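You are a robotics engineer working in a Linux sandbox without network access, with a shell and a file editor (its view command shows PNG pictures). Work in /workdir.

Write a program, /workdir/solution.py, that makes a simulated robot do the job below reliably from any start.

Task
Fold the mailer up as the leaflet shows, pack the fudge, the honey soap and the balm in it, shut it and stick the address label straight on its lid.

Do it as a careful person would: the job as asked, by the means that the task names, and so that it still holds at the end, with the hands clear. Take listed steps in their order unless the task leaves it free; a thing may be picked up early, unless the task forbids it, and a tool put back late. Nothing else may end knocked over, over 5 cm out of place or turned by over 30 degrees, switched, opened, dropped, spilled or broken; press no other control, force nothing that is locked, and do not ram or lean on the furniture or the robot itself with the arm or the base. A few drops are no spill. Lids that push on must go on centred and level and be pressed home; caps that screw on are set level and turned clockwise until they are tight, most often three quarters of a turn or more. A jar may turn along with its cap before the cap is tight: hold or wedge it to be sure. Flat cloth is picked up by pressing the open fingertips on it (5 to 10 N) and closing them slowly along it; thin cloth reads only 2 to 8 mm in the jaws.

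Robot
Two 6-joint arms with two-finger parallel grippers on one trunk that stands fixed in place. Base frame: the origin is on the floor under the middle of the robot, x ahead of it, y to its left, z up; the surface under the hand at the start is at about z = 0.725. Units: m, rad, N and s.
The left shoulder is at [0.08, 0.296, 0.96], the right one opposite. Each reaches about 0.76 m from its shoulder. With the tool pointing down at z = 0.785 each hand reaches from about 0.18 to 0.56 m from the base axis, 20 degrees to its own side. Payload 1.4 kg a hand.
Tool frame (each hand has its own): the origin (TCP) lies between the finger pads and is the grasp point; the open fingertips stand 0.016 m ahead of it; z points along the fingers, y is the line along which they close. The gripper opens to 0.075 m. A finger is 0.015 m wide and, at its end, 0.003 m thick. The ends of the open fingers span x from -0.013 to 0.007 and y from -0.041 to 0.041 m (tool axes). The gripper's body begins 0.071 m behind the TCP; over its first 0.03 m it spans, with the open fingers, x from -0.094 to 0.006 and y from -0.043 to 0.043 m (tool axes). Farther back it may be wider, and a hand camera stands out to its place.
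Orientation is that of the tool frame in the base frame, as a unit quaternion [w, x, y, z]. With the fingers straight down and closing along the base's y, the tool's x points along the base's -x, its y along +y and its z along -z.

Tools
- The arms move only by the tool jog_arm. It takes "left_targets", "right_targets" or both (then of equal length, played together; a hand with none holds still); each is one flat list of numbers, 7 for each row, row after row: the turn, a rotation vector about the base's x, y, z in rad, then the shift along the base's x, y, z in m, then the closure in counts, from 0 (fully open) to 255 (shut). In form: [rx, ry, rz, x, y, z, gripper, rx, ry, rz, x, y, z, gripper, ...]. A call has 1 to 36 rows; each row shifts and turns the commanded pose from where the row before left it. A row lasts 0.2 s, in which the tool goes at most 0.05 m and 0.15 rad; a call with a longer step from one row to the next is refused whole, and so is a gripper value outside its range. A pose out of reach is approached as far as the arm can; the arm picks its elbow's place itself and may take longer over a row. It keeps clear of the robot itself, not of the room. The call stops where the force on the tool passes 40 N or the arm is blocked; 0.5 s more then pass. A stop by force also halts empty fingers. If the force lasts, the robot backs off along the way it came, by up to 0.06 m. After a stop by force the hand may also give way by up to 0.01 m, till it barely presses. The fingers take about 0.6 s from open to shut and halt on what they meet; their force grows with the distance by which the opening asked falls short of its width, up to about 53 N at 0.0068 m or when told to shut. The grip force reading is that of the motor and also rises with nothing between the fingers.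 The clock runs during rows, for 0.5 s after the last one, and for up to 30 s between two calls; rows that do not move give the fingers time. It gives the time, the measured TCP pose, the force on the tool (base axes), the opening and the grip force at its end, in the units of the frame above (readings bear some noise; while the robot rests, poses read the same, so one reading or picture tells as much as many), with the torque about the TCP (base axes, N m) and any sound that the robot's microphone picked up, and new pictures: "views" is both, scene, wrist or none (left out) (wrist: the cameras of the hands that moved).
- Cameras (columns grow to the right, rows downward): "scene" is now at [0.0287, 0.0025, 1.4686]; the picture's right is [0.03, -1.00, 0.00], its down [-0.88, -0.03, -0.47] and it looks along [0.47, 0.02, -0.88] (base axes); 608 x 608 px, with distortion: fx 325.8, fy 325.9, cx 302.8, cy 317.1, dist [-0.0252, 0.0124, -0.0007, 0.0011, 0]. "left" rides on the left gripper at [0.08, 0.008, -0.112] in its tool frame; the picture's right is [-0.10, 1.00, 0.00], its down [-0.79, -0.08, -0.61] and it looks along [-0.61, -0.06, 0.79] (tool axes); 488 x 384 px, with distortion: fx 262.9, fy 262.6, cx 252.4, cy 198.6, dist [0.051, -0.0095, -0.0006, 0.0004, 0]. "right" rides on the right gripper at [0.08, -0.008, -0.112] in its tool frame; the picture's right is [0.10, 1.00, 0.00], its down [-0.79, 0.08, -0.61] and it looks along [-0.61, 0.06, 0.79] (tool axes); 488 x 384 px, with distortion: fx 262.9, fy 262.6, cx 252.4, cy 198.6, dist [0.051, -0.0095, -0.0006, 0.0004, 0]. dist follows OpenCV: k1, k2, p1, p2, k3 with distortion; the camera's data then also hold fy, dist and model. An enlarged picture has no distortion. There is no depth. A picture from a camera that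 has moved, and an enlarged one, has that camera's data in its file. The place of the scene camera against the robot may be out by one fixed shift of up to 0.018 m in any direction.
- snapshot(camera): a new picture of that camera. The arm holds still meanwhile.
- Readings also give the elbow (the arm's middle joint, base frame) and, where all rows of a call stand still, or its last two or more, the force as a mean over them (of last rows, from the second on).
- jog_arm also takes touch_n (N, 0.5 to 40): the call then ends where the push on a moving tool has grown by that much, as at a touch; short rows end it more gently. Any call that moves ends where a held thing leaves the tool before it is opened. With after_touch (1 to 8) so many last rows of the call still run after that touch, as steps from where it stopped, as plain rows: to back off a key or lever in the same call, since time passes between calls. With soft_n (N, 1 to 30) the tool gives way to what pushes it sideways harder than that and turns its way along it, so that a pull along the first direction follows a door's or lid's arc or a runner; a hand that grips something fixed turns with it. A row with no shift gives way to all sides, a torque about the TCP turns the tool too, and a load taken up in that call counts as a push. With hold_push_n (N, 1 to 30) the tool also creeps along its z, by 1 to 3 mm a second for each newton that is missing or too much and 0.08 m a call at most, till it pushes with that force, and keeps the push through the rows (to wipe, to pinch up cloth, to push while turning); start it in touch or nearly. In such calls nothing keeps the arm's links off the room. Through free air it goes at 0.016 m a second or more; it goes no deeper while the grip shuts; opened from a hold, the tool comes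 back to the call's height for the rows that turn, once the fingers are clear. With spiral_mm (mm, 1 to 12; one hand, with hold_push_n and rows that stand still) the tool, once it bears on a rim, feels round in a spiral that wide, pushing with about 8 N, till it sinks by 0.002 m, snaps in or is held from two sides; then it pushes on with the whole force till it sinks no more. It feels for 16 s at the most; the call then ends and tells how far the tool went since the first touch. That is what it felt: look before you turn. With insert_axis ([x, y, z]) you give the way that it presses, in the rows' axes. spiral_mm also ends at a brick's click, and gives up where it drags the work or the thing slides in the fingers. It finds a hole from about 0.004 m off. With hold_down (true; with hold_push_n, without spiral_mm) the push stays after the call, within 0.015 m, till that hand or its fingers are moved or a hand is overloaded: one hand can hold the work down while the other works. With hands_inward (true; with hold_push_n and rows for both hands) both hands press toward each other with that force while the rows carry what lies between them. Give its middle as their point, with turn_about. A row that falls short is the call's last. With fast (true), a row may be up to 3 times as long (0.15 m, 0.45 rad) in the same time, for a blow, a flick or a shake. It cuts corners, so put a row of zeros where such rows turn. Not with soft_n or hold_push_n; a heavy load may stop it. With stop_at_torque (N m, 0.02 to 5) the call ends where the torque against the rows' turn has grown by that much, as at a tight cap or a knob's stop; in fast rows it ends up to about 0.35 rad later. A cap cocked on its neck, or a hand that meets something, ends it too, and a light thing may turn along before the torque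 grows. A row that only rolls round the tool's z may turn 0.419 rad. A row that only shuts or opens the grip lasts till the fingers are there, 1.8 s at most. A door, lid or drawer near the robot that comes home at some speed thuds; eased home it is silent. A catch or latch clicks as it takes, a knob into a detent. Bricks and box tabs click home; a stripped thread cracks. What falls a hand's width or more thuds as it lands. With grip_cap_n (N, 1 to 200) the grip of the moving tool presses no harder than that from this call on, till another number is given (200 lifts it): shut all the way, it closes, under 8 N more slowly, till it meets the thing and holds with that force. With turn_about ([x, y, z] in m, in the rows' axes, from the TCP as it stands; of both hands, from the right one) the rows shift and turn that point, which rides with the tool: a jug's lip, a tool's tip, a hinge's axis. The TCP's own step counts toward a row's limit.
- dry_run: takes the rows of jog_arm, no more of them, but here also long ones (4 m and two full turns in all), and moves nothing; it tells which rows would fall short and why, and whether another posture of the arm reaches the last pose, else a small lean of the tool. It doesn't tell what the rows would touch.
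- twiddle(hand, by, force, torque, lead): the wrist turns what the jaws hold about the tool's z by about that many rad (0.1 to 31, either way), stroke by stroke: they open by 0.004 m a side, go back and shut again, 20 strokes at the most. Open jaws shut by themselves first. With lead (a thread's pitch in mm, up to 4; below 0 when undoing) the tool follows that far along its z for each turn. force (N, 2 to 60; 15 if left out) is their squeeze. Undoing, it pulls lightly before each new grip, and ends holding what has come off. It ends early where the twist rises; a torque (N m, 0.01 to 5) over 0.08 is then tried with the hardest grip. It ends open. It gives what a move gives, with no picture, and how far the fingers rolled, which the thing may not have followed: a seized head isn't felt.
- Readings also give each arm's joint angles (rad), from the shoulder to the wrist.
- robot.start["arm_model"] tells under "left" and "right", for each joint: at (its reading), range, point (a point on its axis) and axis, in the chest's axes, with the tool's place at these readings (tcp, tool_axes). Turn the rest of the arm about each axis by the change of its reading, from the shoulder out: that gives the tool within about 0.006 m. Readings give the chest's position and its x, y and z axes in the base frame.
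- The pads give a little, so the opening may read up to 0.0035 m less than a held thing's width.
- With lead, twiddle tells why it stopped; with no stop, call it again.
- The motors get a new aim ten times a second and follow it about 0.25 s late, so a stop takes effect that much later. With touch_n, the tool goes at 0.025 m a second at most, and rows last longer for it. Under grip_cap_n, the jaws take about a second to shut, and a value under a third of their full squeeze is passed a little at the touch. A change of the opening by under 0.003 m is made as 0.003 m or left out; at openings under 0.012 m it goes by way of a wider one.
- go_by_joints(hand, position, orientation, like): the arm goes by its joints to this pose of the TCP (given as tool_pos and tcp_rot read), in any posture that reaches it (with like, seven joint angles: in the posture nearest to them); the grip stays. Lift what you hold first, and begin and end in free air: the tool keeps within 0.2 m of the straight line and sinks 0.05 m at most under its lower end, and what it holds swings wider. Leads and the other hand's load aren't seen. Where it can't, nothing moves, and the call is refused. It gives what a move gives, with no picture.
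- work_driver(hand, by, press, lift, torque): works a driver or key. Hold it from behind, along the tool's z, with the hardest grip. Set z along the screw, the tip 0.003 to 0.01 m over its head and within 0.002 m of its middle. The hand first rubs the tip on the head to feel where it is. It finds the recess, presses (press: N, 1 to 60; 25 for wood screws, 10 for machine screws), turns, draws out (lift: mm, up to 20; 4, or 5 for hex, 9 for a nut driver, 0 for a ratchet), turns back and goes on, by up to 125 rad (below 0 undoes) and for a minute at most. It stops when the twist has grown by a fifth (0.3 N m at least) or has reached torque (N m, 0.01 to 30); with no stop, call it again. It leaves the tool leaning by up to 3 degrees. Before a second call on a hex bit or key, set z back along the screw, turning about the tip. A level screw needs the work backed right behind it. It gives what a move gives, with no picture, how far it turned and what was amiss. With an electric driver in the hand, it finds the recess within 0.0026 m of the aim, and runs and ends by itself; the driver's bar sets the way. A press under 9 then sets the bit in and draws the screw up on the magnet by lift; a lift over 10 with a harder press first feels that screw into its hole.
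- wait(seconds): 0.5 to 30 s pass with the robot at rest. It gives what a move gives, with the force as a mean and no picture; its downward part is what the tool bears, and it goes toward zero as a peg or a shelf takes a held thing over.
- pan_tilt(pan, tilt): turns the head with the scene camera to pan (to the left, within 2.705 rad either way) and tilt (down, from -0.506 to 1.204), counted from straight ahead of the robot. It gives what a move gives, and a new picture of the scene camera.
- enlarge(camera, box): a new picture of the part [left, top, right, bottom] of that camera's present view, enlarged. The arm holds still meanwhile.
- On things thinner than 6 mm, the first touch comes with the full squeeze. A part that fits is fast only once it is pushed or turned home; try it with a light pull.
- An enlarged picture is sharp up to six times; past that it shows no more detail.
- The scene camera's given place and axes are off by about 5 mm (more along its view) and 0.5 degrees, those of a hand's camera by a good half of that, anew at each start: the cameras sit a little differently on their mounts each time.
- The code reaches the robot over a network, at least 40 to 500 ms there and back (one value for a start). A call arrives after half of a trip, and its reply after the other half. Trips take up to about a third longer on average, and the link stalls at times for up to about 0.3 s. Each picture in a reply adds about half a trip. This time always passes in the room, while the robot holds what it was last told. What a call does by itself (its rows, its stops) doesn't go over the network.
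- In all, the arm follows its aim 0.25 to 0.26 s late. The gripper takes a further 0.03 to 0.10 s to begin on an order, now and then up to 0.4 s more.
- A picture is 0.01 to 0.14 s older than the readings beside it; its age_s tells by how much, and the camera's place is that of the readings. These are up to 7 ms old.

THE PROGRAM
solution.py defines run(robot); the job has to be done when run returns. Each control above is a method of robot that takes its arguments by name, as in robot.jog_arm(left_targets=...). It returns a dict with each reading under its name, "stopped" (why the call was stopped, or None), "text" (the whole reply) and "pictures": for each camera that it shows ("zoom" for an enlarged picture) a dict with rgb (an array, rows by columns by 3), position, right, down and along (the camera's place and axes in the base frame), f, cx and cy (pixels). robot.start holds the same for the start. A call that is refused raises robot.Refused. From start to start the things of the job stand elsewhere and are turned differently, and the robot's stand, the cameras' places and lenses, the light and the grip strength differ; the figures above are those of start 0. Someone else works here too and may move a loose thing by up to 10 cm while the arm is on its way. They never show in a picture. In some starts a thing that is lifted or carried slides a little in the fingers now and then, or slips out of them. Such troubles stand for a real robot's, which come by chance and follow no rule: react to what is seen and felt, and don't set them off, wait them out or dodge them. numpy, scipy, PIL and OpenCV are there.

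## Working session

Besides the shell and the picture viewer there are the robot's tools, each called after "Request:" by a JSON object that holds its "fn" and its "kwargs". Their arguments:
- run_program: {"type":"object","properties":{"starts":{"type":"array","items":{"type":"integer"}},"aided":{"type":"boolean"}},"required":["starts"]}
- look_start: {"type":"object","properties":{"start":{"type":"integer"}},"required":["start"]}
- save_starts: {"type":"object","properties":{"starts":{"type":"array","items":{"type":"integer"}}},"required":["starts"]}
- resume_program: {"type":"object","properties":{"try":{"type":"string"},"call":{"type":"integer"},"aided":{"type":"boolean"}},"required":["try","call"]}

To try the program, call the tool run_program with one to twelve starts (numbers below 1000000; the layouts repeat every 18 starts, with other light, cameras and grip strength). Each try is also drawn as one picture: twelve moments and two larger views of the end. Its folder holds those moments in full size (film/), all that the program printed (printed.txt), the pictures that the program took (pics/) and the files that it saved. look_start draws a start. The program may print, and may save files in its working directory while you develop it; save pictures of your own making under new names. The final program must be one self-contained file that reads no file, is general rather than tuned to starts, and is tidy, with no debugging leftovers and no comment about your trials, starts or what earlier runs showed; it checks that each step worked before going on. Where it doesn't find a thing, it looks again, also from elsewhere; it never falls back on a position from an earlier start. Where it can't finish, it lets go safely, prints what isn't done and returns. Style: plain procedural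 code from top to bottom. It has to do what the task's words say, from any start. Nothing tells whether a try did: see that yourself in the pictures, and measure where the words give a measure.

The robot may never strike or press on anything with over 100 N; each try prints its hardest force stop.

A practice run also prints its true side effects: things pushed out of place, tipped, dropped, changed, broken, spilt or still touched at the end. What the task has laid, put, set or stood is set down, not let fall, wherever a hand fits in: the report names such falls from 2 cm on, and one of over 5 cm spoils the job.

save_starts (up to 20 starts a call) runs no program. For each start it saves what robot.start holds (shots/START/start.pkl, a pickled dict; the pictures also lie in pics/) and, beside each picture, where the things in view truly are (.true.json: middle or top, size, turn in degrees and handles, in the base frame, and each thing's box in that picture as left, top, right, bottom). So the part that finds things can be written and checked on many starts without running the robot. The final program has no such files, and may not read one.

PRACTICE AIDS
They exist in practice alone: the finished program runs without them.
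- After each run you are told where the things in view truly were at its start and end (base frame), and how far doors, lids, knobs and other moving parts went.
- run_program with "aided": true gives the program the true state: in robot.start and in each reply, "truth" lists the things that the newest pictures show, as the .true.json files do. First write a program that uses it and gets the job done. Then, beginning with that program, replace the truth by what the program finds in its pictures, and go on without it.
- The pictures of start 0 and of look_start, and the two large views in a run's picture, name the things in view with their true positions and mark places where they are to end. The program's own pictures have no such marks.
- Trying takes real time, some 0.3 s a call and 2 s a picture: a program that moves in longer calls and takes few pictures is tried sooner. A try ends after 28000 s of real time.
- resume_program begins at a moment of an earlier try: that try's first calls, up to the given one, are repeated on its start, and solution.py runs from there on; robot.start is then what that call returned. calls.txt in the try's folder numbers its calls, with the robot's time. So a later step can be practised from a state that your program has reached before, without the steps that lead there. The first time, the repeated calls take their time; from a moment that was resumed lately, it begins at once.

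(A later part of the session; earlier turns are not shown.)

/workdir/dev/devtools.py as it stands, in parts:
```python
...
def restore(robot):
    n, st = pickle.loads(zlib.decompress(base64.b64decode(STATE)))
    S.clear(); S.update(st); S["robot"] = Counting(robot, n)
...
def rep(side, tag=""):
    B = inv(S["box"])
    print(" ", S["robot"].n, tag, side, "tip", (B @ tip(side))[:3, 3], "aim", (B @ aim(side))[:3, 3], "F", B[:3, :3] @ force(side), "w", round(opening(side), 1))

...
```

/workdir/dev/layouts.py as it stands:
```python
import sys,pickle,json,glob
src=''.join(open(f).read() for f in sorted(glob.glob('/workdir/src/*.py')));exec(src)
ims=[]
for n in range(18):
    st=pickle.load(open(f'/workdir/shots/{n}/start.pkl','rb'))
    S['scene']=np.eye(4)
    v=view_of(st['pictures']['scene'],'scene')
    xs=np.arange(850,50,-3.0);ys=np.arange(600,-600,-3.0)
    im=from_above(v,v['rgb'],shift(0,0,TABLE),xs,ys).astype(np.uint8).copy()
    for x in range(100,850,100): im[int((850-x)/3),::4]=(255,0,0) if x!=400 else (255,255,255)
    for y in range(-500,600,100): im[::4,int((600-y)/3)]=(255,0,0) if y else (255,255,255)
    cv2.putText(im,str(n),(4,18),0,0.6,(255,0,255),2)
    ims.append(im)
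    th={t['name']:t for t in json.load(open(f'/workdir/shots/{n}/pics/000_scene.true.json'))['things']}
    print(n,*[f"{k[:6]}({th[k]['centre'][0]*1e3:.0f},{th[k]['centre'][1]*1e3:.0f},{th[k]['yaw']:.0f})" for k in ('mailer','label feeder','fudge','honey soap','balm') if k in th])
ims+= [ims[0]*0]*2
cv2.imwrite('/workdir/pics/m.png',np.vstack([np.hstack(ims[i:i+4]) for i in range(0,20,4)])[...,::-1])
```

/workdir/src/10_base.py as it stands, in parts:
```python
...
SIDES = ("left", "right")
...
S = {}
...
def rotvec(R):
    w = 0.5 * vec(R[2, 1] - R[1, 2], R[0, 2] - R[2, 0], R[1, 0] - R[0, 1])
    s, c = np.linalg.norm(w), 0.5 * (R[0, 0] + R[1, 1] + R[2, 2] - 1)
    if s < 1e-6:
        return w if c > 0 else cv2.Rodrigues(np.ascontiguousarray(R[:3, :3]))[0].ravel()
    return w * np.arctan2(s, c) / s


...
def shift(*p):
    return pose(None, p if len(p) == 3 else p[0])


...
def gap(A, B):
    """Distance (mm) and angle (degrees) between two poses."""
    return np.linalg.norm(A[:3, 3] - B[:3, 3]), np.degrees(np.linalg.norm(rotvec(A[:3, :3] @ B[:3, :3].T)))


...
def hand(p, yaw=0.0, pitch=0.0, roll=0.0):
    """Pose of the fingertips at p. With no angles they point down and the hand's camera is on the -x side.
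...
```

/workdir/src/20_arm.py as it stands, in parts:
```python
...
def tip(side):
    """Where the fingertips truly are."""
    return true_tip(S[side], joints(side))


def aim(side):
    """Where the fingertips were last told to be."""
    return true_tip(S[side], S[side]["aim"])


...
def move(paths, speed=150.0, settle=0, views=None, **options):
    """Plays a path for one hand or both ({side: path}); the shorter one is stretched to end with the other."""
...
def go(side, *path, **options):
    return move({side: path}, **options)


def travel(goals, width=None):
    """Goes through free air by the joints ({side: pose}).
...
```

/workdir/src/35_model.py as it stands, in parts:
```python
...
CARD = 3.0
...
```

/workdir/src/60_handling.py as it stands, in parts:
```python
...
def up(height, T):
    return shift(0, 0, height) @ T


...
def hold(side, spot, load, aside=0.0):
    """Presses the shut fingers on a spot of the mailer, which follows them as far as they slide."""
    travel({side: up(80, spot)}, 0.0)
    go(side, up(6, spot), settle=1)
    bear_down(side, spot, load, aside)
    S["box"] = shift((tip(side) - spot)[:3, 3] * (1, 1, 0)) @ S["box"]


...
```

```bash
cd /workdir; cat src/30_cam.py src/40_blank.py src/45_track.py src/50_start.py
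```

```text
# ---------------------------------------------------------------- cameras

def given_camera(picture):
    axes = np.stack([picture["right"], picture["down"], picture["along"]], 1)
    return pose(squared_up(axes), 1e3 * np.array(picture["position"]))


def view_of(picture, camera):
    """A picture with its lens, the best known pose of its camera and a measure of yellowness."""
    rgb = picture["rgb"][..., :3].astype(np.float32)
    view = {"rgb": rgb, "camera": camera, "f": vec(picture["f"], picture.get("fy") or picture["f"]),
            "centre": vec(picture["cx"], picture["cy"]), "dist": picture.get("dist"),
            "yellow": (np.minimum(rgb[..., 0], rgb[..., 1]) - rgb[..., 2]) / (rgb.sum(-1) + 20)}
    if camera == "scene":
        view["pose"] = S["scene"] @ given_camera(picture)
    else:
        view["joints"] = joints(camera)
        view["pose"] = true_eye(S[camera], view["joints"])
    return view


def snapshot(camera):
    return view_of(S["robot"].snapshot(camera=camera)["pictures"][camera], camera)


def close_up(points, margin=10.0):
    """An enlarged scene picture that holds these points."""
    spots = project(S["overview"], points)
    middle, half = (spots.max(0) + spots.min(0)) / 2, max(51, (spots.max(0) - spots.min(0)).max() / 2 + margin)
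    size = S["overview"]["rgb"].shape[0]
    half = min(half, size / 2 - 1)
    middle = np.clip(middle, half, size - 1 - half)
    box = [int(v) for v in (*(middle - half), *(middle + half))]
    return view_of(S["robot"].enlarge(camera="scene", box=box)["pictures"]["zoom"], "scene")


def project(view, points, camera_pose=None):
    c = apply(inv(view["pose"] if camera_pose is None else camera_pose), points)
    depth = np.maximum(c[..., 2], 1.0)
    x, y = c[..., 0] / depth, c[..., 1] / depth
    if view["dist"] is not None:
        k1, k2, p1, p2, k3 = view["dist"]
        r2 = np.minimum(x * x + y * y, 3.0)
        k = 1 + r2 * (k1 + r2 * (k2 + r2 * k3))
        x, y = x * k + 2 * p1 * x * y + p2 * (r2 + 2 * x * x), y * k + p1 * (r2 + 2 * y * y) + 2 * p2 * x * y
    return np.stack([x, y], -1) * view["f"] + view["centre"]


def sample(image, spots, order=1):
    return map_coordinates(image, [spots[..., 1], spots[..., 0]], order=order, mode="constant")


def from_above(view, image, frame, xs, ys):
    """The image as it lies on the x-y plane of a frame: rows go with xs, columns with ys."""
    x, y = np.meshgrid(xs, ys, indexing="ij")
    spots = project(view, apply(frame, np.stack([x, y, 0 * x], -1))).astype(np.float32)
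    return cv2.remap(image, spots[..., 0], spots[..., 1], cv2.INTER_LINEAR)


def unhidden(view):
    """1 where the picture shows the room, 0 at its rim and behind the shut fingers of its own hand."""
    mask = np.zeros(view["rgb"].shape[:2], np.uint8)
    mask[3:-3, 3:-3] = 1
    if view["camera"] != "scene":
        own = [(235, 148), (210, 200), (165, 250), (160, 275), (90, 285), (90, 384), (445, 384), (445, 285),
               (345, 270), (335, 240), (290, 195), (270, 148)]
        cv2.fillPoly(mask, [np.array(own)], 0)
    return mask


# ---------------------------------------------------------------- the flat blank, and calibration against it

RIM = [  # free edges of the left half, clockwise as seen from above
    [(-118.7, 10.5), (-118.7, 90.3)],
    [(-116.9, 90.3), (-115.0, 117.8), (-101.8, 142.3), (-63.6, 142.3), (-59.8, 138.6)],
    [(-57.9, 145), (-57.9, 157)],
    [(-53.8, 158), (-50.9, 224.0), (-42, 224.0)], [(-18, 224.0), (18, 224.0)], [(42, 224.0), (50.9, 224.0), (53.8, 158)],
    [(57.9, 157), (57.9, 145)],
    [(59.8, 138.6), (63.6, 142.3), (101.8, 142.3), (115.3, 117.8), (116.8, 95)],
    [(126.6, 99.2), (133.8, 109.6), (143.9, 119), (156, 127.8), (169.2, 136.3), (203.8, 136.3), (222.7, 83.6)],
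    [(231, 77.6), (266, 77.6), (275, 75.2), (282.8, 68), (286, 60), (286, 0)],
]
SLOTS = [[(u, 84.6), (u + 24, 84.6), (u + 24, 89.4), (u, 89.4), (u, 84.6)] for u in (-42, 18)]


def edge_points(lines, spacing=3.0):
    """Points along the edges of both halves of the blank's top face, with their outward normals."""
    points, normals = [], []
    for line in lines:
        for a, b in zip(np.array(line[:-1], float), np.array(line[1:], float)):
            count = max(1, int(np.linalg.norm(b - a) / spacing))
            du, dv = unit(b - a)
            for u, v in a + np.outer((np.arange(count) + 0.5) / count, b - a):
                points += [(u, v, CARD), (u, -v, CARD)]
                normals += [(-dv, du, 0), (-dv, -du, 0)]
    return np.array(points), np.array(normals)


def find_edges(view, points, normals, tangents, reach, camera_pose=None):
    """Looks across each model edge for the step from card to background.

    Gives the spots found, the edges' normals in the picture and which of them were found.
    """
    spots = project(view, points, camera_pose)
    along = unit(project(view, points + tangents, camera_pose) - spots + 1e-9)
    across = np.stack([-along[:, 1], along[:, 0]], 1)
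    across *= np.sign(((project(view, points + normals, camera_pose) - spots) * across).sum(1))[:, None]
    s = np.arange(-reach - 2, reach + 2.01, 0.5)
    lines = spots[:, None] + across[:, None] * s[None, :, None]
    warmth = sample(view["rgb"][..., 0] - view["rgb"][..., 2], lines)
    yellow, free = sample(view["yellow"], lines), sample(unhidden(view), lines, 0)
    step, s = warmth[:, 2:-6] - warmth[:, 6:-2], s[4:-4]
    valid = step * (yellow[:, :-8] > 0.15) * (yellow[:, 8:] < 0.1) * free[:, :-8] * free[:, 8:]
    best = (np.minimum(valid, 60) * np.exp(-0.5 * (s / reach) ** 2) if reach > 6 else valid).argmax(1)
    each, inner = np.arange(len(best)), np.clip(best, 1, len(s) - 2)
    a, b, c = (step[each, inner + k] for k in (-1, 0, 1))
    offset = s[inner] + 0.5 * np.clip(0.5 * (a - c) / np.minimum(a - 2 * b + c, -1e-3), -1, 1)
    return spots + across * offset[:, None], across, (valid[each, best] > 15) & (best == inner)


def locate_camera(view, blank, reaches=(40, 30, 20, 12, 8, 5, 3, 3)):
    """The camera's pose from the outline of the flat blank, with its weight matrix; None if it does not fit."""
    points, normals = edge_points(RIM + SLOTS)
    points, normals = apply(blank, points), normals @ blank[:3, :3].T
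    tangents, T = np.cross(normals, Z), view["pose"]
    for reach in reaches:
        spots, across, found = find_edges(view, points, normals, tangents, reach, T)
        if found.sum() < 60:
            return None
        stiff = vec(55, 55, 55, 0.3, 0.3, 0.3) * reach if reach > 6 else np.full(6, 1e-3)
        for _ in range(3):
            def miss(x):
                return ((project(view, points[found], T @ twist(x)) - spots[found]) * across[found]).sum(1)
            r = miss(np.zeros(6))
            weight = 1 / np.sqrt(1 + (r / max(0.5, (reach - 2) / 4)) ** 2)
            x, H = gauss_newton(lambda x: np.r_[weight * miss(x), stiff * x], np.zeros(6), [1e-5] * 3 + [1e-2] * 3, 1)
            T = T @ twist(x)
    return (T, H) if np.mean(np.abs(r) < 1.0) > 0.75 else None


def blank_mask(us, vs):
    half = np.array([p for line in RIM for p in line])
    outline = np.vstack([half, half[::-1] * [1, -1]])
    mask = np.zeros((len(us), len(vs)), np.float32)
    cells = np.stack([(outline[:, 1] - vs[0]) / (vs[1] - vs[0]), (outline[:, 0] - us[0]) / (us[1] - us[0])], 1)
    cv2.fillPoly(mask, [np.round(cells * 16).astype(np.int32)], 1.0, shift=4)
    return mask


def search_blank(view):
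    """The flat blank's pose on the table, by trying its shape in every direction; None if it is not in sight."""
    us, vs = np.arange(-150, 316, 4.0), np.arange(-256, 257, 4.0)
    shape = 2 * blank_mask(us, vs) - 1
    card = (view["yellow"] > 0.17).astype(np.float32)
    xs = np.arange(-600, 601, 4.0)
    best = (0.0, None)
    for angle in range(-90, 91, 3):
        frame = shift(400, 0, TABLE) @ turn(Z, angle)
        score = cv2.matchTemplate(from_above(view, card, frame @ shift(0, 0, CARD), xs, xs), shape, cv2.TM_CCORR)
        i, j = np.unravel_index(score.argmax(), score.shape)
        if score[i, j] > best[0]:
            best = (score[i, j], frame @ shift(xs[i] - us[0], xs[j] - vs[0], 0))
    return best[1] if best[0] > 0.6 * (shape > 0).sum() else None


def fit_arm(side):
    """Joint offsets, mount error and camera error that explain the hand camera's views of the blank."""
    arm = S[side]
    spread = np.r_[[0.04] * 6, [0.012] * 3, 25, 25, 6, [0.005] * 3, [2.5] * 3]
    slack = np.diag([0.002] * 3 + [0.6] * 3) ** 2
    weights = [np.linalg.inv(np.linalg.cholesky(2 * np.linalg.inv(H) + slack)) for _, _, H in arm["views"]]

    def misses(error):
        deltas = [inv(T) @ true_eye(arm, q, error) for q, T, _ in arm["views"]]
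        return np.array([W @ np.r_[rotvec(D), D[:3, 3]] for W, D in zip(weights, deltas)])

    trust = np.ones((len(weights), 1))
    for _ in range(3):
        arm["error"], _ = gauss_newton(lambda e: np.r_[(trust * misses(e)).ravel(), e / spread], arm["error"], spread * 1e-3, 2)
        sizes = np.linalg.norm(misses(arm["error"]), axis=1, keepdims=True)
        trust = 1 / np.sqrt(1 + (sizes / 5) ** 2)
    return sizes.ravel()


# ---------------------------------------------------------------- following the mailer as it is folded

def rim_samples(outline, spacing=5.0):
    """Points along a panel's outline on both faces, with the outline's direction at each."""
    points, tangents = [], []
    for a, b in zip(outline, np.roll(outline, -1, 0)):
        count = int(np.linalg.norm(b - a) / spacing)
        for k in range(count):
            points += [(*(a + (b - a) * (k + 0.5) / count), w) for w in (0.0, CARD)]
            tangents += [(*unit(b - a), 0.0)] * 2
    return np.array(points), np.array(tangents)


RIMS = {name: rim_samples(panel[3]) for name, panel in PANELS.items()}


def corners(name, box, angles):
    outline = PANELS[name][3]
    return apply(box @ panel_pose(name, angles), [(*p, w) for w in (0.0, CARD) for p in outline])


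def silhouette(view, box, angles):
    mask = np.zeros(view["yellow"].shape, np.uint8)
    for name in PANELS:
        hull = cv2.convexHull(np.clip(project(view, corners(name, box, angles)), -4000, 4000).astype(np.float32))
        cv2.fillConvexPoly(mask, np.round(hull * 16).astype(np.int32), 1, shift=4)
    return mask


def placed_rims(box, angles):
    poses = {name: box @ panel_pose(name, angles) for name in PANELS}
    points = np.vstack([apply(poses[name], RIMS[name][0]) for name in PANELS])
    tangents = np.vstack([RIMS[name][1] @ poses[name][:3, :3].T for name in PANELS])
    middles = np.vstack([[apply(poses[name], RIMS[name][0].mean(0))] * len(RIMS[name][0]) for name in PANELS])
    return points, tangents, unit(points - middles)


def fit_mailer(view, box, angles, loose, reaches=(30, 20, 12, 8, 5, 3, 3)):
    """The pose, and the crease angles named in loose (with their spreads), that match the card's silhouette.

    Also gives the share of the silhouette that was found where it should be.
    """
    names = list(loose)
    spread = np.r_[20, 20, 8, [loose[name] for name in names]]

    def state(x):
        return box @ shift(x[0], x[1], 0) @ turn(Z, x[2]), {**angles, **{n: angles.get(n, 0.0) + d for n, d in zip(names, x[3:])}}

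    x = np.zeros(len(spread))
    for reach in reaches:
        points, tangents, outward = placed_rims(*state(x))
        spots, across, found = find_edges(view, points, outward, tangents, reach)
        model = project(view, points)
        rim = (sample(silhouette(view, *state(x)), model + 2.0 * across, 0) == 0) & (sample(unhidden(view), model, 0) == 1)
        found &= rim

        def miss(x):
            return ((project(view, placed_rims(*state(x))[0][found]) - spots[found]) * across[found]).sum(1)

        for _ in range(2):
            scale = max(0.7, (reach - 2) / 4)
            weight = 0.4 / scale / np.sqrt(1 + (miss(x) / scale) ** 2)
            x, _ = gauss_newton(lambda x: np.r_[weight * miss(x), x / spread], x, np.full(len(x), 0.01), 1)
    return (*state(x), (np.abs(miss(x)) < 1.5).sum() / max(1, rim.sum()))


def look_at_mailer(**loose):
    """Updates the mailer's pose and creases from the scene camera."""
    view = close_up(np.vstack([corners(name, S["box"], S["angles"]) for name in PANELS]), 12)
    spreads = {name: 8.0 for name, angle in S["angles"].items() if angle}
    S["box"], S["angles"], share = fit_mailer(view, S["box"], S["angles"], {**spreads, **loose})
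    return share


def park_pose(side):
    return hand((300, SIGN[side] * 480, 980), yaw=SIGN[side] * 20)


def park(*sides):
    travel({side: park_pose(side) for side in sides})


def begin(robot):
    S.clear()
    S.update(robot=robot, reply=robot.start, scene=np.eye(4))
    for side in SIDES:
        S[side] = read_arm(robot.start, side)
    move({side: [(park_pose(side), 0.0)] for side in SIDES}, speed=220)
    S["overview"] = snapshot("scene")
    blank = search_blank(S["overview"])
    if blank is None:
        raise Failed("the flat mailer was not found")
    view = close_up(apply(blank, edge_points(RIM)[0]), 15)
    T, H = locate_camera(view, blank, (20, 12, 8, 5, 3, 3))
    S["scene"] = T @ inv(view["pose"])
    S["overview"]["pose"] = T
    S["box"], S["angles"] = blank, {}


def calibration_poses(side):
    arm, sign = S[side], SIGN[side]
    wanted = [(0, 0, 0), (-60, 0, 0), (-110, 0, 0), (-90, 0, 35), (-40, -30, 0), (0, 0, -45), (0, 30, 0),
              (0, 0, 40), (50, 0, -35), (70, 0, 0), (40, -25, 0), (0, 15, -20)]
    poses, q = [], arm["aim"]
    for yaw, pitch, roll in wanted:
        for far in (260, 300, 220, 340):
            T = hand((0, 0, 0), sign * yaw, pitch, sign * roll)
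            eye = T @ arm["eye"]
            look = eye[:3, :3] @ unit((0, -0.25, 1))
            T = shift(apply(S["box"], (20, sign * 30, 0)) - far * look - eye[:3, 3]) @ T
            if T[2, 3] > TABLE + 100 and solve(arm, T, arm["at"])[1] < 0.1:
                poses.append(T)
                break
    return poses


def calibrate(side):
    arm = S[side]
    for T in calibration_poses(side):
        reply = go(side, T, speed=220, settle=1, views="wrist")
        view = view_of(reply["pictures"][side], side)
        found = locate_camera(view, S["box"])
        if found:
            arm["views"].append((view["joints"], *found))
            sizes = fit_arm(side)
    print(side, len(arm["views"]), np.round(sizes, 1), np.round(np.degrees(arm["error"][:9]), 2), np.round(arm["error"][9:12], 1), np.round(arm["error"][15:], 1))  #D
    park(side)
```

```bash
cd /workdir; cat dev/devtools.py dev/build.py dev/y1.py dev/y3.py dev/off.py dev/m.py dev/p.sh; cut -c1-220 runs/071_start0/printed.txt | head -100; ls runs/071_start0
```

```text
# ---------------------------------------------------------------- DEV ONLY
import pickle, base64, zlib
np.set_printoptions(precision=1, suppress=True, linewidth=220)
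class Counting:
    def __init__(self, robot, n): self.r, self.n, self.start, self.Refused, self.truth = robot, n, robot.start, robot.Refused, {}
    def __getattr__(self, name):
        def f(**kw):
            self.n += 1
            out = getattr(self.r, name)(**kw)
            if out.get("truth"): self.truth.update({t["name"]: t for t in out["truth"]}); self.fresh = {t["name"]: t for t in out["truth"]}
            if out.get("stopped"): print("   [stop]", self.n, str(out["stopped"])[:150])
            for k, v in out.items():
                if "out of reach" in k: print("   [SHORT]", self.n, k[:5], v[:150])
            if name in ("jog_arm", "wait"):
                for line in out["text"].split("\n"):
                    if not re.match(r"t:|left[_ ]|right[_ ]|chest|head pan|stops so far|stopped|truth|picture", line) and line.strip(): print("   [note]", self.n, line[:160])
            return out
        return f
def mark(name):
    st = {k: v for k, v in S.items() if k != "robot"}
    st["reply"] = {k: v for k, v in st["reply"].items() if k != "pictures"}
    st["overview"] = dict(st["overview"], rgb=np.zeros((608, 608, 0)), yellow=None)
    pickle.dump((S["robot"].n, st), open(f"state_{name}.pkl", "wb"))
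    print("MARK", name, "call", S["robot"].n, "t", S["reply"]["t"])
def restore(robot):
    n, st = pickle.loads(zlib.decompress(base64.b64decode(STATE)))
    S.clear(); S.update(st); S["robot"] = Counting(robot, n)
SHORT = {"front wall": "F", "back wall": "B", "lid": "L", "tuck flap": "T", "front ear": "fe", "back ear": "be", "outer wall": "o", "wall top": "t", "inner wall": "i", "lid wing": "w"}
def truth(tag="", look=True):
    if look:
        close_up(apply(S["box"], [(-130, -200, 0), (-130, 200, 0), (200, 200, 150), (200, -200, 150)]))
    out = []
    for n, t in sorted(getattr(S["robot"], "fresh", {}).items()):
        if "now" in t:
            n = n[7:]; pre = ""
            for sd in SIDES:
                if n.startswith(sd): pre = sd[0].upper(); n = n[len(sd) + 1:]
            if abs(t["now"]) > 0.6: out.append(f"{pre}{SHORT.get(n, n)}={t['now']:.0f}")
        elif n == "mailer": out.insert(0, f"box{[round(1e3 * c) for c in t['centre']]},{t['yaw']:.0f},{t['tilt']}")
    print("T", S["robot"].n, tag, " ".join(out))
def rep(side, tag=""):
    B = inv(S["box"])
    print(" ", S["robot"].n, tag, side, "tip", (B @ tip(side))[:3, 3], "aim", (B @ aim(side))[:3, 3], "F", B[:3, :3] @ force(side), "w", round(opening(side), 1))

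def show(tag=""):
    B = S["box"]
    print("  SEEN", tag, B[:2, 3], round(heading(B), 1), {k: round(v) for k, v in S["angles"].items() if abs(v) > 0.5})
def overlay(name, view=None):
    view = view or close_up(np.vstack([corners(n, S["box"], S["angles"]) for n in PANELS]), 12)
    im = view["rgb"].astype(np.uint8).copy()
    for n in PANELS:
        c = project(view, corners(n, S["box"], S["angles"])); k = len(c) // 2
        cv2.polylines(im, [np.round(c[k:] * 16).astype(np.int32)], True, (255, 0, 0), 1, cv2.LINE_AA, 4)
    cv2.imwrite(name + ".png", im[..., ::-1])
def photo(name, camera=None):
    v = snapshot(camera) if camera else close_up(apply(S["box"], [(-130, -170, 0), (-130, 170, 0), (120, 170, 150), (120, -170, 150)]))
    cv2.imwrite(name + ".png", v["rgb"].astype(np.uint8)[..., ::-1])
def side_hand(p, az, el, spin=0): return hand(p, -az, 0, -(90 - el)) @ turn(Z, spin)
def shove(name, to, yaw_to):
    snapshot("scene"); t = S["robot"].fresh[name]
    p = vec(1e3 * t["centre"][0] + 21, 1e3 * t["centre"][1] - 1.5, TABLE + 4)
    yaw = wrap(t["yaw"], 180)
    pitch = next(a for a in (0, 10, 20, 30, 40) if posture("left", hand(p + 70 * Z, yaw, a)) is not None)
    G, D = hand(p, yaw, pitch), hand((*to, TABLE + 5), yaw_to, pitch)
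    travel({"left": shift(0, 0, 70) @ G}, OPEN); go("left", G, settle=1); go("left", 30.0, grip_cap_n=6, settle=4)
    go("left", shift(0, 0, 70) @ G, shift(0, 0, 70) @ D, D, OPEN, shift(0, 0, 70) @ D); go("left", 0.0, grip_cap_n=200)
def st(t, *sides):
    B = inv(S["box"])
    print("  ", t, *[f"{s[0].upper()} {(B @ tip(s))[:3, 3]} aim{(B @ aim(s))[:3, 3]} F{B[:3, :3] @ force(s)}" for s in sides], end=" "); truth()
def wz(name, side, box=(190, 110, 310, 200)):
    im = S["robot"].enlarge(camera=side, box=list(box))["pictures"]["zoom"]["rgb"]
    cv2.imwrite(name + ".png", im[..., :3][..., ::-1])
def zoom(name, *pts, margin=10):
    v = close_up(apply(S["box"], pts), margin)
    cv2.imwrite(name + ".png", v["rgb"].astype(np.uint8)[..., ::-1])
#!/usr/bin/env python3
"""build.py EXPERIMENT [RUN MARK]  -> solution.py"""
import os,sys,glob,pickle,zlib,base64
src=''.join(open(f).read() for f in sorted(glob.glob('/workdir/src/*.py')))
if sys.argv[1]=='final': open('/workdir/solution.py','w').write(''.join(l for l in src.splitlines(True) if not l.rstrip().endswith('#D')));sys.exit()
src+=open('/workdir/dev/devtools.py').read()
if len(sys.argv)>2:
    d=glob.glob(f'/workdir/runs/{sys.argv[2]}*')[0]
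    b=open(f'{d}/state_{sys.argv[3]}.pkl','rb').read()
    src+='STATE=%r\n'%base64.b64encode(zlib.compress(b));print('resume',d.split('/')[-1],'call',pickle.loads(b)[0])
src+='V=%s\n'%os.environ.get('V','None')
src+=open(f'/workdir/dev/{sys.argv[1]}.py').read()
compile(src,'s','exec')
open('/workdir/solution.py','w').write(src)
def run(robot):
    robot = Counting(robot, 0)
    begin(robot)
    for s in SIDES: calibrate(s)
    show(); truth(); mark("cal")
    drag(shift(345, -15, TABLE) @ turn(Z, 3), {s: hand((30, SIGN[s] * 125, CARD), 0) for s in SIDES})
    park(*SIDES)
    print(look_at_mailer()); show(); truth(); mark("p1")
    bend_wing(); mark("wing")
    lift_lid(); mark("lid")
    raise_back_wall(); mark("back")
    drag(shift(405, 10, TABLE), {s: hand((-5, SIGN[s] * 125, CARD), -SIGN[s] * 90, 14) for s in SIDES}); park(*SIDES)
    print(look_at_mailer()); show(); mark("p2")
    raise_front_wall(); mark("front")
def run(robot):
    restore(robot)
    for s in SIDES: S[s]["lost"] = False
    bend_wing(); mark("wing")
    if S["angles"]["left wing"] < 20: return
    lift_lid(); mark("lid")
    raise_back_wall(); mark("back")
    drag(shift(405, 10, TABLE), {s: hand((-5, SIGN[s] * 125, CARD), -SIGN[s] * 90, 14) for s in SIDES}); park(*SIDES)
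    print(look_at_mailer()); show(); mark("p2")
    raise_front_wall(); mark("front")
"""offline: exec this to get the source, arms of start 0 and clearance checks"""
import sys,pickle,json,glob
exec(''.join(open(f).read() for f in sorted(glob.glob('/workdir/src/*.py'))))
np.set_printoptions(precision=1, suppress=True, linewidth=220)
_st=pickle.load(open('/workdir/shots/0/start.pkl','rb'))
for _s in SIDES: S[_s]=read_arm(_st,_s)
def line(a,b,r,step=8):
    a,b=vec(*a),vec(*b);n=int(np.linalg.norm(b-a)/step)+2
    return [(*(a+(b-a)*t),r) for t in np.linspace(0,1,n)]
def hand_balls(w):
    out={}
    for nm,sg in(('fA',-1),('fB',1)):
        P=[]
        for h in list(range(1,30,4))+list(range(30,75,6)):
            t=np.interp(h,[0,15,28,42,58,68],[3,5,8,13,19,24]);xb=np.interp(h,[0,20,40,60,70],[-4,-24,-42,-62,-95])
            for y in(1,t-1): P+=line((6,sg*(w/2+y),-h),(xb+1,sg*(w/2+y),-h),1,6)
        out[nm]=np.array(P)
    hw=max(43,w/2+24);P=[]
    for y in np.linspace(-43+12,43-12,6):P+=line((-88,y,-88),(-6,y,-88),12)
    for sg in(-1,1):P+=line((-93,sg*(hw-7),-78),(-1,sg*(hw-7),-78),7)
    out['plate']=np.array(P)
    out['motor']=np.array(line((-44,0,-110),(-44,0,-185),31)+line((-82,0,-105),(-82,0,-115),15))
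    out['cam']=np.array(line((-15,0,-139),(86,0,-135),5)+[(86,0,-135,18)])
    return out
def balls(side,q,w):
    T,pts,ax=chain(S[side],q)
    out={k:np.c_[apply(T,v[:,:3]),v[:,3]] for k,v in hand_balls(w).items()}
    c=apply(T,(-44,0,-183));o=-ax[4]
    out['wrist']=np.array(line(c+30*o,c+62*o,35)+line(c+45*o,pts[3],38))
    out['fore']=np.array(line(pts[3],pts[2],40,15));out['upper']=np.array(line(pts[2],pts[1],42,15))
    return out
def poly_dist(P,poly):
    a=poly;b=np.roll(poly,-1,0);d=b-a
    t=np.clip(((P[:,None]-a)*d).sum(2)/((d*d).sum(1)+1e-9),0,1)
    dist=np.linalg.norm(P[:,None]-(a+t[...,None]*d),axis=2).min(1)
    cross=((a[:,1]>P[:,None,1])!=(b[:,1]>P[:,None,1]))&(P[:,None,0]<a[:,0]+(P[:,None,1]-a[:,1])*d[:,0]/(d[:,1]+1e-9))
    return np.where(cross.sum(1)%2==1,0,dist)
MARG={'cam':15,'plate':9,'motor':15,'fA':17,'fB':17,'wrist':0,'fore':0}
def gaps(side,T,w,box,angles,skip=(),other=None,q0=None):
    q,e=solve(S[side],T,S[side]['at'] if q0 is None else q0)
    if e>1: return {'UNREACH':-e},q
    lo,hi=S[side]['range'].T;m=np.degrees(np.minimum(q-lo,hi-q))
    G={f'j{m.argmin()+1}':m.min()}
    B=balls(side,q,w)
    P=np.vstack([v for k,v in B.items() if k not in('upper',)]);names=np.array(sum([[k]*len(v) for k,v in B.items() if k!='upper'],[]))
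    fing=(names=='fA')|(names=='fB')
    def put(tag,d):
        i=d.argmin();G[f'{names[i]}-{tag}']=d[i]
    put('table',P[:,2]-P[:,3]-TABLE+fing*15)
    put('robot',np.hypot(np.maximum(P[:,0]-151,0),np.maximum(np.abs(P[:,2]-827)-20,0))-P[:,3]-np.array([MARG[k] for k in names]))
    for nm in PANELS if angles is not None else ():
        L=apply(inv(box@panel_pose(nm,angles)),P[:,:3])
        d=np.hypot(poly_dist(L[:,:2],PANELS[nm][3]),np.maximum(np.abs(L[:,2]-1.5)-1.5,0))-P[:,3]
        put(nm,d+fing*(100 if nm in skip else 5))
    if other is not None:
        os_=OTHER[side];key=other[0].tobytes()
        if key not in _oc:
            qo,_=solve(S[os_],other[0],S[os_]['at']);O=balls(os_,qo,other[1]);_oc[key]=(np.vstack(list(O.values())),sum([[k]*len(v) for k,v in O.items()],[]))
        O,on_=_oc[key]
        D=cdist(P[:,:3],O[:,:3])-P[:,None,3]-O[None,:,3];i,j=np.unravel_index(D.argmin(),D.shape)
        G[f'{names[i]}/{on_[j]}']=D[i,j]-OM
    return G,q
_oc={};OM=15
from scipy.spatial.distance import cdist
def report(side,T,w,box,angles,skip=(),other=None,margin=15,q0=None):
    G,q=gaps(side,T,w,box,angles,skip,other,q0)
    return ', '.join(f'{k} {v:.0f}' for i,(k,v) in enumerate(sorted(G.items(),key=lambda kv:kv[1])) if v<margin or i==0),q
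#!/usr/bin/env python3
"""montage: m.py out cols size run pics..."""
import sys,glob
from PIL import Image,ImageDraw
cols=int(sys.argv[1]);size=int(sys.argv[2]);fs=[]
last=sorted(glob.glob('/workdir/runs/*'))[-1]
for a in sys.argv[3:]:
    if a.startswith('r='): last=glob.glob('/workdir/runs/'+a[2:]+'*')[0];continue
    fs+=sorted(glob.glob(a if '/' in a else last+'/pics/'+a+'.png') or glob.glob(last+'/'+a+'.png'))
rows=(len(fs)+cols-1)//cols
ims=[Image.open(f).convert('RGB') for f in fs]
h=max(int(size*i.height/i.width) for i in ims)
W=Image.new('RGB',(cols*size,rows*h))
for i,(f,im) in enumerate(zip(fs,ims)):
    im=im.resize((size,int(size*im.height/im.width)),Image.LANCZOS);ImageDraw.Draw(im).text((3,3),f.split('/')[-1],fill=(255,0,255))
    W.paste(im,((i%cols)*size,(i//cols)*h))
W.save('/workdir/pics/m.png');print(len(fs),W.size)
#!/bin/bash
# print the last run's output, short
d=$(ls -d /workdir/runs/* | tail -1); grep -v "^truly" $d/printed.txt | cut -c1-${2:-210} | head -${1:-70}
   in L [185.7 132.8   1.7] aim[188.3  99.3   6.9] F[3.8 9.2 4.5] T 53  box[331, -15, 727],-87,0
   bent L [188.   90.4  57.5] aim[187.   88.4  54.9] F[-3.3  1.1  1.6] T 56  box[331, -15, 727],-87,0 Lw=26
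0.7709090909090909
  SEEN  [352.1 -16.5] 3.2 {'left wing': 27}
   in L [184.5 126.9   2.3] aim[188.3  93.1   6.6] F[-5.4 12.1  4.8] T 65  box[331, -15, 727],-87,0 Lw=26
   bent L [186.1  95.   31.5] aim[187.   88.3  29.7] F[-5.   2.7  0.5] T 68  box[331, -15, 727],-87,0 Lw=76
0.76007326007326
  SEEN  [352.2 -16.3] 3.2 {'left wing': 45}
  SEEN  [352.2 -16.3] 3.2 {'left wing': 45}
T 75  box[331, -15, 727],-87,0 Rt=1
MARK wing call 75 t 145.4
   around L [183.2 108.1  28.9] aim[184.  106.2  25.4] F[-3.7  1.5  1.8] R [-31.7  -5.2   1.8] aim[-47.9 -12.5 -10.8] F[-4.  -1.5 24.1] T 81  box[331, -15, 726],-87,0 Lw=42
   [stop] 82 stopped in row 1 (right hand): the force on the tool passed its limit at 40 N (the readings are from after the stop); the commanded pose is now the me
   pinched L [184.3 109.7  26.9] aim[184.3 109.7  26.9] F[-1.3  0.3  0.1] T 83  box[332, -15, 727],-87,0 B=1 Lw=45
2.1
   (15, 0, np.float64(44.76723697767453)) L [175.2 109.4  55. ] aim[173.5 106.2  57.6] F[ 5.8  0.1 -3.4] R [-27.4  -4.5   4.7] aim[-47.9 -12.5 -10.8] F[-1.9 -1.3  7.5] T 85  box[332, -15, 728],-87,2 B=9 F=2 Lw=46 L=5
   (35, 0, 35) L [155.7 112.8  87.4] aim[147.2 107.2  93. ] F[ 5.6  0.1 -3.2] R [-27.7  -4.9   5.1] aim[-47.9 -12.5 -10.8] F[-2.3 -2.  11.8] T 87  box[332, -15, 731],-87,5 B=21 F=4 Lw=37 L=11
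   (55, -5, 25) L [128.4 115.5 111.6] aim[113.1 108.8 116.5] F[ 6.1  1.9 -3.2] R [-27.7  -4.9   5.1] aim[-47.9 -12.5 -10.8] F[-2.7 -1.6  9.3] T 89  box[332, -15, 731],-87,4 B=44 F=4 Lw=27 L=5
   (72, -15, 15) L [111.9 116.6 120.3] aim[ 87.6 110.9 124.6] F[ 4.5  5.  -4.1] R [-27.7  -5.2   5.1] aim[-47.9 -12.5 -10.8] F[-3.2 -0.9 12.6] T 91  box[332, -16, 731],-87,5 B=57 F=5 Lw=18 L=-2
   (88, -27, 5) L [ 92.4 116.4 124.3] aim[ 62.7 115.1 124.6] F[5.2 5.3 1. ] R [-28.2  -6.4   5.1] aim[-47.9 -12.5 -10.8] F[-2.8 -1.6 11.7] T 93  box[332, -17, 731],-88,5 B=74 F=5 Lw=8 Lo=1 L=-13 Ro=1
  SEEN  [352.8 -18.8] 2.3 {'left wing': 30, 'back': 33, 'lid': 1}
T 99  box[332, -18, 726],-88,0 B=34 F=1 Lw=30 Rt=1
MARK lid call 99 t 174.5
   behind L [121.4  72.5  29.9] aim[122.   74.   27.2] F[3.5 1.5 0.4] T 101  box[332, -18, 726],-88,0 B=34 F=1 Lw=30
   70 L [86.6 74.6 53.1] aim[83.7 75.4 53. ] F[ 5.2  0.9 -2.8] T 103  box[331, -17, 726],-87,0 B=64 F=1 Lw=30
   88 L [66.4 74.2 56.1] aim[61.9 74.9 56. ] F[ 6.1  0.8 -1.3] T 105  box[330, -17, 726],-87,0 B=83 F=1 Lw=30
   102 L [52.9 73.7 54. ] aim[46.8 75.1 54.7] F[ 5.8  0.6 -1.6] T 107  box[330, -16, 726],-86,0 B=96 F=1 Lw=30
   114 L [41.9 73.8 53.5] aim[34.8 75.8 52.2] F[ 6.3 -0.3 -0.6] T 109  box[330, -16, 726],-86,0 B=107 F=1 Lw=30 L=-2
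   126 L [36.8 72.8 49.1] aim[23.7 76.4 45.7] F[ 7.1 -0.5  0.4] T 111  box[328, -16, 726],-85,0 B=111 F=1 Lw=30 L=-7
   137 L [30.4 71.8 44.6] aim[ 9.4 78.2 38.1] F[9.  2.6 4.1] T 113  box[327, -15, 726],-85,0 B=117 F=1 Lw=30 L=-14
   146 L [19.4 71.9 37.8] aim[-4.5 81.4 29.6] F[9.4 2.5 4.9] T 115  box[327, -15, 726],-84,0 B=130 F=1 Lw=30 L=-32
   154 L [13.8 72.1 32.8] aim[-11.5  83.8  22.4] F[ 7.2  3.1 11.4] T 117  box[327, -15, 726],-84,0 B=136 F=1 Lbe=-3 Lw=30 L=-40 Rbe=-3
   156 L [12.3 72.5 31.7] aim[-13.8  85.8  18.4] F[10.   2.  11.2] T 119  box[327, -15, 726],-84,0 B=138 F=1 Lbe=-7 Lw=30 L=-42 Rbe=-7
  SEEN  [348.7 -16.5] 5.7 {'left wing': 32, 'back': 78, 'lid': -25}
T 127  box[328, -15, 726],-84,0 Lw=30 Rbe=-1 Rt=1
MARK back call 127 t 207.4
0.9101899827288429
  SEEN  [389.2   6.8] -2.5 {'left wing': 31, 'back': 72, 'lid': -24}
MARK p2 call 143 t 233.3
   under R [-93.4 -18.3   5.5] aim[-108.7  -26.9   -8.9] F[ 0.3 -0.3  2.1] L [125.3  21.2  57.5] aim[126.4  20.7  56.5] F[-1.   0.4  1.3] T 156  box[384, 8, 744],-91,18 B=64 F=1 Lbe=-1 Lw=29 L=-22 Rbe=-1 T=-1
   held R [-117.1  -16.1    2. ] aim[-126.8  -25.3   -8.9] F[-1.9 -1.4 -0.2] L [ -9.4 -12.4   1.6] aim[-21.2   4.1 -12.8] F[-1.7  1.1 22.9] T 164  box[386, 6, 726],-92,0 B=64 F=16 Lbe=-1 L=-22 Rbe=-1 Rt=1
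  SEEN  [407.1   5.3] -2.1 {'left wing': 32, 'back': 65, 'lid': -24, 'front': 17}
   30 R [-114.9  -17.9    9.9] aim[-120.5  -33.8    3.1] F[-4.   2.9 -4.3] T 166  box[386, 6, 726],-92,0 B=64 F=20 Lbe=-1 L=-22 Rbe=-1 Rt=1
   42 R [-108.4  -20.    22.5] aim[-108.4  -40.4   18.2] F[-3.5  6.4 -4.2] T 168  box[386, 6, 726],-92,0 B=64 F=32 Lbe=-1 L=-22 Rbe=-1 Rt=1
   55 R [-95.  -26.8  30.8] aim[-92.3 -45.1  30.6] F[-7.3  1.6 -0.9] T 170  box[392, 4, 726],-89,0 B=66 F=41 Lbe=-1 Lo=1 L=-22 Rbe=-1
   72 R [-68.9 -26.1  48.3] aim[-73.2 -43.2  44.5] F[-4.4  1.4 -2.7] T 172  box[393, 4, 726],-89,0 B=66 F=70 Lbe=-1 Lo=1 L=-22 Rbe=-1
   88 R [-62.2 -28.5  49.8] aim[-66.9 -42.   44.3] F[-4.1  1.2  2. ] T 174  box[393, 4, 726],-89,0 B=66 F=78 Lbe=-1 Lo=1 L=-22 Rbe=-1
   102 R [-47.8 -27.4  50.2] aim[-56.  -38.3  42.6] F[-3.4  0.7  2.7] T 176  box[393, 4, 726],-89,0 B=66 F=93 Lbe=-1 Lo=1 L=-22 Rbe=-1
   115 R [-39.  -27.4  48.1] aim[-48.9 -35.7  38.1] F[-3.8 -2.3  2.9] T 178  box[393, 4, 726],-89,0 B=66 F=104 Lbe=-1 Lo=1 L=-22 Rbe=-1
   127 R [-30.9 -25.6  40.6] aim[-41.8 -33.1  31.4] F[-4.5 -1.5  3.4] T 180  box[393, 4, 726],-89,0 B=66 F=116 Lbe=-1 Lo=1 L=-22 Rbe=-1
   137 R [-26.5 -25.9  39.9] aim[-35.8 -32.2  27.4] F[-10.8  -1.2  10.9] T 182  box[395, 5, 726],-88,0 B=66 F=117 Lbe=-1 Lo=1 L=-22 Rbe=-1
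   145 R [-18.3 -24.8  38. ] aim[-29.8 -31.2  19.5] F[-16.6  -1.5  14.2] T 184  box[401, 8, 726],-85,0 B=66 F=119 Lbe=-1 Lo=1 L=-22 Rbe=-1
   150 R [-14.  -24.3  35.2] aim[-29.8 -31.5  10.5] F[-18.1  -0.6  18.4] T 186  box[403, 9, 726],-84,0 B=66 F=122 Lbe=-1 Lo=1 L=-22 Rbe=-1
   152 R [-13.1 -23.9  34.5] aim[-33.9 -32.7   3.3] F[-18.6   0.1  19.7] T 188  box[403, 9, 726],-84,0 B=66 F=124 Lbe=-1 Lo=1 L=-22 Rbe=-1
  SEEN  [424.    7.3] 6.1 {'left wing': 32, 'back': 67, 'lid': -23, 'front': 76}
T 195  box[403, 9, 726],-84,0 Lo=1
MARK front call 195 t 295.1
calls.txt
film
film.png
pics
printed.txt
solution.py
state_back.pkl
state_front.pkl
state_lid.pkl
state_p2.pkl
state_wing.pkl
```

View /workdir/runs/071_start0/film.png

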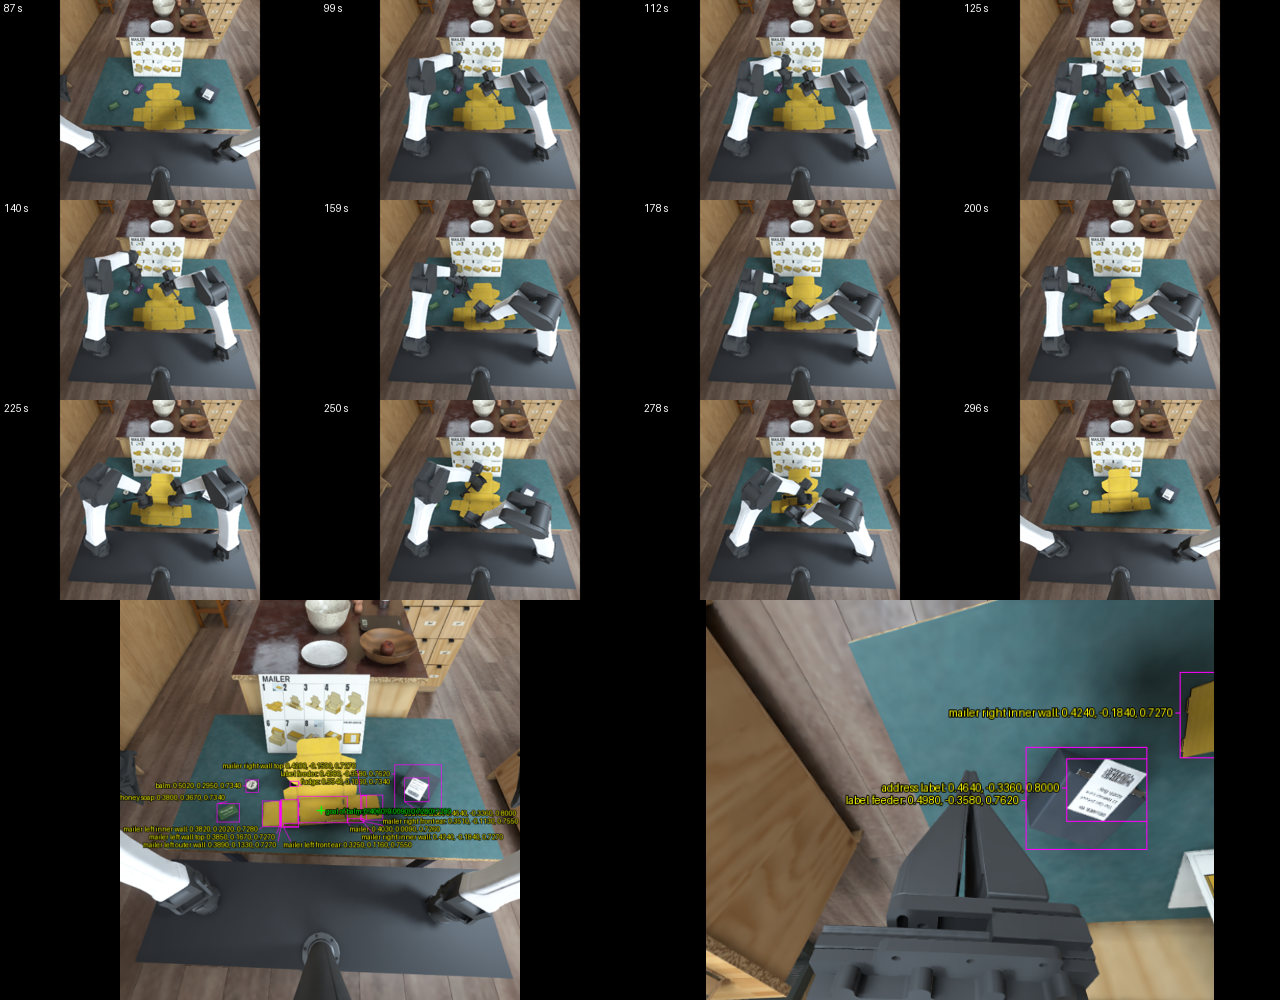

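```bash
cd /workdir; ls start0/pics shots/0 shots/0/pics; python dev/layouts.py
```

```text
shots/0:
pics
start.pkl

shots/0/pics:
000_left.json
000_left.png
000_left.true.json
000_right.json
000_right.png
000_right.true.json
000_scene.json
000_scene.png
000_scene.true.json

start0/pics:
000_left.json
000_left.png
000_right.json
000_right.png
000_scene.json
000_scene.png
0 mailer(406,-31,-90) label (498,-358,-123) fudge(550,192,158) honey (380,367,-55) balm(502,295,175)
1 mailer(337,-8,-115) fudge(491,413,173) honey (326,395,41) balm(422,311,-79)
2 mailer(371,-30,-70) fudge(318,319,156) honey (419,416,41) balm(516,304,-77)
3 mailer(273,-121,-97) fudge(429,136,-81) honey (207,241,128) balm(360,410,176)
4 mailer(419,44,-95) fudge(510,509,154) honey (605,284,11) balm(405,397,101)
5 mailer(306,-28,-120) fudge(445,267,16) honey (288,272,141) balm(500,152,79)
6 mailer(248,53,-102) fudge(497,289,-84) honey (257,349,101) balm(320,455,98)
7 mailer(317,-15,-88) fudge(572,225,-130) honey (409,222,0) balm(288,313,-154)
8 mailer(393,75,-116) fudge(512,471,-160) honey (350,381,-101) balm(550,348,62)
9 mailer(238,126,-107) fudge(485,291,-143) honey (392,468,-57) balm(295,441,144)
10 mailer(356,37,-87) fudge(516,345,92) honey (426,271,115) balm(246,252,143)
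11 mailer(336,-63,-81) fudge(367,269,179) honey (537,207,-98) balm(405,376,-27)
12 mailer(326,-1,-81) fudge(499,432,77) honey (437,315,29) balm(325,306,-103)
13 mailer(360,-66,-65) fudge(376,374,-60) honey (568,225,23) balm(228,334,83)
14 mailer(449,-126,-76) fudge(533,338,-161) honey (599,113,-142) balm(445,208,59)
15 mailer(299,44,-106) fudge(525,278,-86) honey (402,307,-36) balm(206,425,22)
16 mailer(351,-7,-115) fudge(506,278,34) honey (253,307,83) balm(331,482,98)
17 mailer(371,65,-106) fudge(630,260,62) honey (499,432,93) balm(287,353,31)
```

```bash
cd /workdir; grep -h "\[stop\]" runs/*/printed.txt | sed 's/^ *\[stop\] [0-9]* //; s/row [0-9]*/row N/; s/[0-9.]* N/X N/' | sort | uniq -c | sort -rn | head -20; sed -n 80,84p runs/071_start0/calls.txt | cut -c1-500
```

```text
      7 stopped in rowX N (right hand): the force on the tool passed its limit at 40 N (the readings are from after the stop); the commanded pose is now the me
      4 stopped in rowX N (left hand): the held thing left the tool; the commanded pose is now the measured one
      2 stopped in rowX N (right hand): the force on the tool changed by as much as was asked; the commanded pose now lies on the row's line, as far along as t
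      2 stopped in rowX N (right hand): the force on the tool changed by as much as was asked; the commanded pose now lies on the row's line, as far along as 
      2 stopped in rowX N (left hand): the force on the tool passed its limit at 46 N (the readings are from after the stop); the commanded pose is now the mea
      2 stopped in rowX N (left hand): the force on the tool passed its limit at 45 N (the readings are from after the stop); the commanded pose is now the mea
      1 stopped in rowX N (right hand): the force on the tool passed its limit at 61 N (the readings are from after the stop); the commanded pose is now the me
      1 stopped in rowX N (right hand): the force on the tool passed its limit at 53 N (the readings are from after the stop); the commanded pose is now the m
      1 stopped in rowX N (right hand): the force on the tool passed its limit at 51 N (the readings are from after the stop); the commanded pose is now the m
      1 stopped in rowX N (right hand): the force on the tool passed its limit at 45 N (the readings are from after the stop); the commanded pose is now the me
      1 stopped in rowX N (right hand): the force on the tool passed its limit at 42 N (the readings are from after the stop); the commanded pose is now the me
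      1 stopped in rowX N (right hand): the force on the tool passed its limit at 40 N (the readings are from after the stop); the commanded pose is now the m
      1 stopped in rowX N (left hand): the force on the tool passed its limit at 44 N (the readings are from after the stop); the commanded pose is now the mea
      1 stopped in rowX N (left hand): the force on the tool passed its limit at 40 N (the readings are from after the stop); the commanded pose is now the me
80 158.7 s jog_arm
81 158.8 s enlarge
82 159.9 s jog_arm
83 160.0 s enlarge
84 161.3 s jog_arm
```

```bash
cd /workdir; cat > dev/z1.py <<'EOF'
def quat(R):
    w = rotvec(R); a = np.linalg.norm(w)
    return [float(np.cos(a / 2)), *map(float, np.sin(a / 2) * w / a)]
def run(robot):
    restore(robot)
    for s in SIDES: S[s]["lost"] = False
    R = S["robot"]
    A = hand((330, -200, 850), 20, 10)
    travel({"right": A}); rep("right", "travel")
    print(R.dry_run(right_targets=[0, 0, 0, 0.0, 0, 0.01, 255])["text"][:600])
    T0 = S["right"]["sent"].copy()
    # make the command drift on purpose
    S["reply"] = R.jog_arm(right_targets=[0, 0.03, 0, 0.01, 0.008, 0.006, 255]); rep("right", "drift")
    S["reply"] = R.go_by_joints(hand="right", position=list(map(float, T0[:3, 3] / 1e3)), orientation=quat(T0[:3, :3]), like=S["reply"]["right_joint angles"])
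    print(S["reply"]["text"][:300]); rep("right", "gbj")
    for d in ((30, 0, 0), (0, 30, 0), (0, 0, 30), (-30, 0, 0), (0, -30, 0), (0, 0, -30)):
        go("right", shift(*d) @ A, A, settle=1); print(d, (tip("right") - A)[:3, 3], gap(tip("right"), A))
    # a force stop of the right hand while the left one moves
    spot = S["box"] @ hand((-32, -5, CARD), 90, 17, -17)
    hold("right", spot, 22); rep("right")
    L = hand((330, 250, 850), -20, 10)
    travel({"left": L}); rep("left")
    move({"left": [shift(0, 40, 0) @ L], "right": [up(-14, aim("right"))]}, speed=20)
    print(S["reply"]["stopped"]); rep("left"); rep("right")
EOF
python dev/build.py z1 064 p1
```

```text
resume 064_start0 call 43
```

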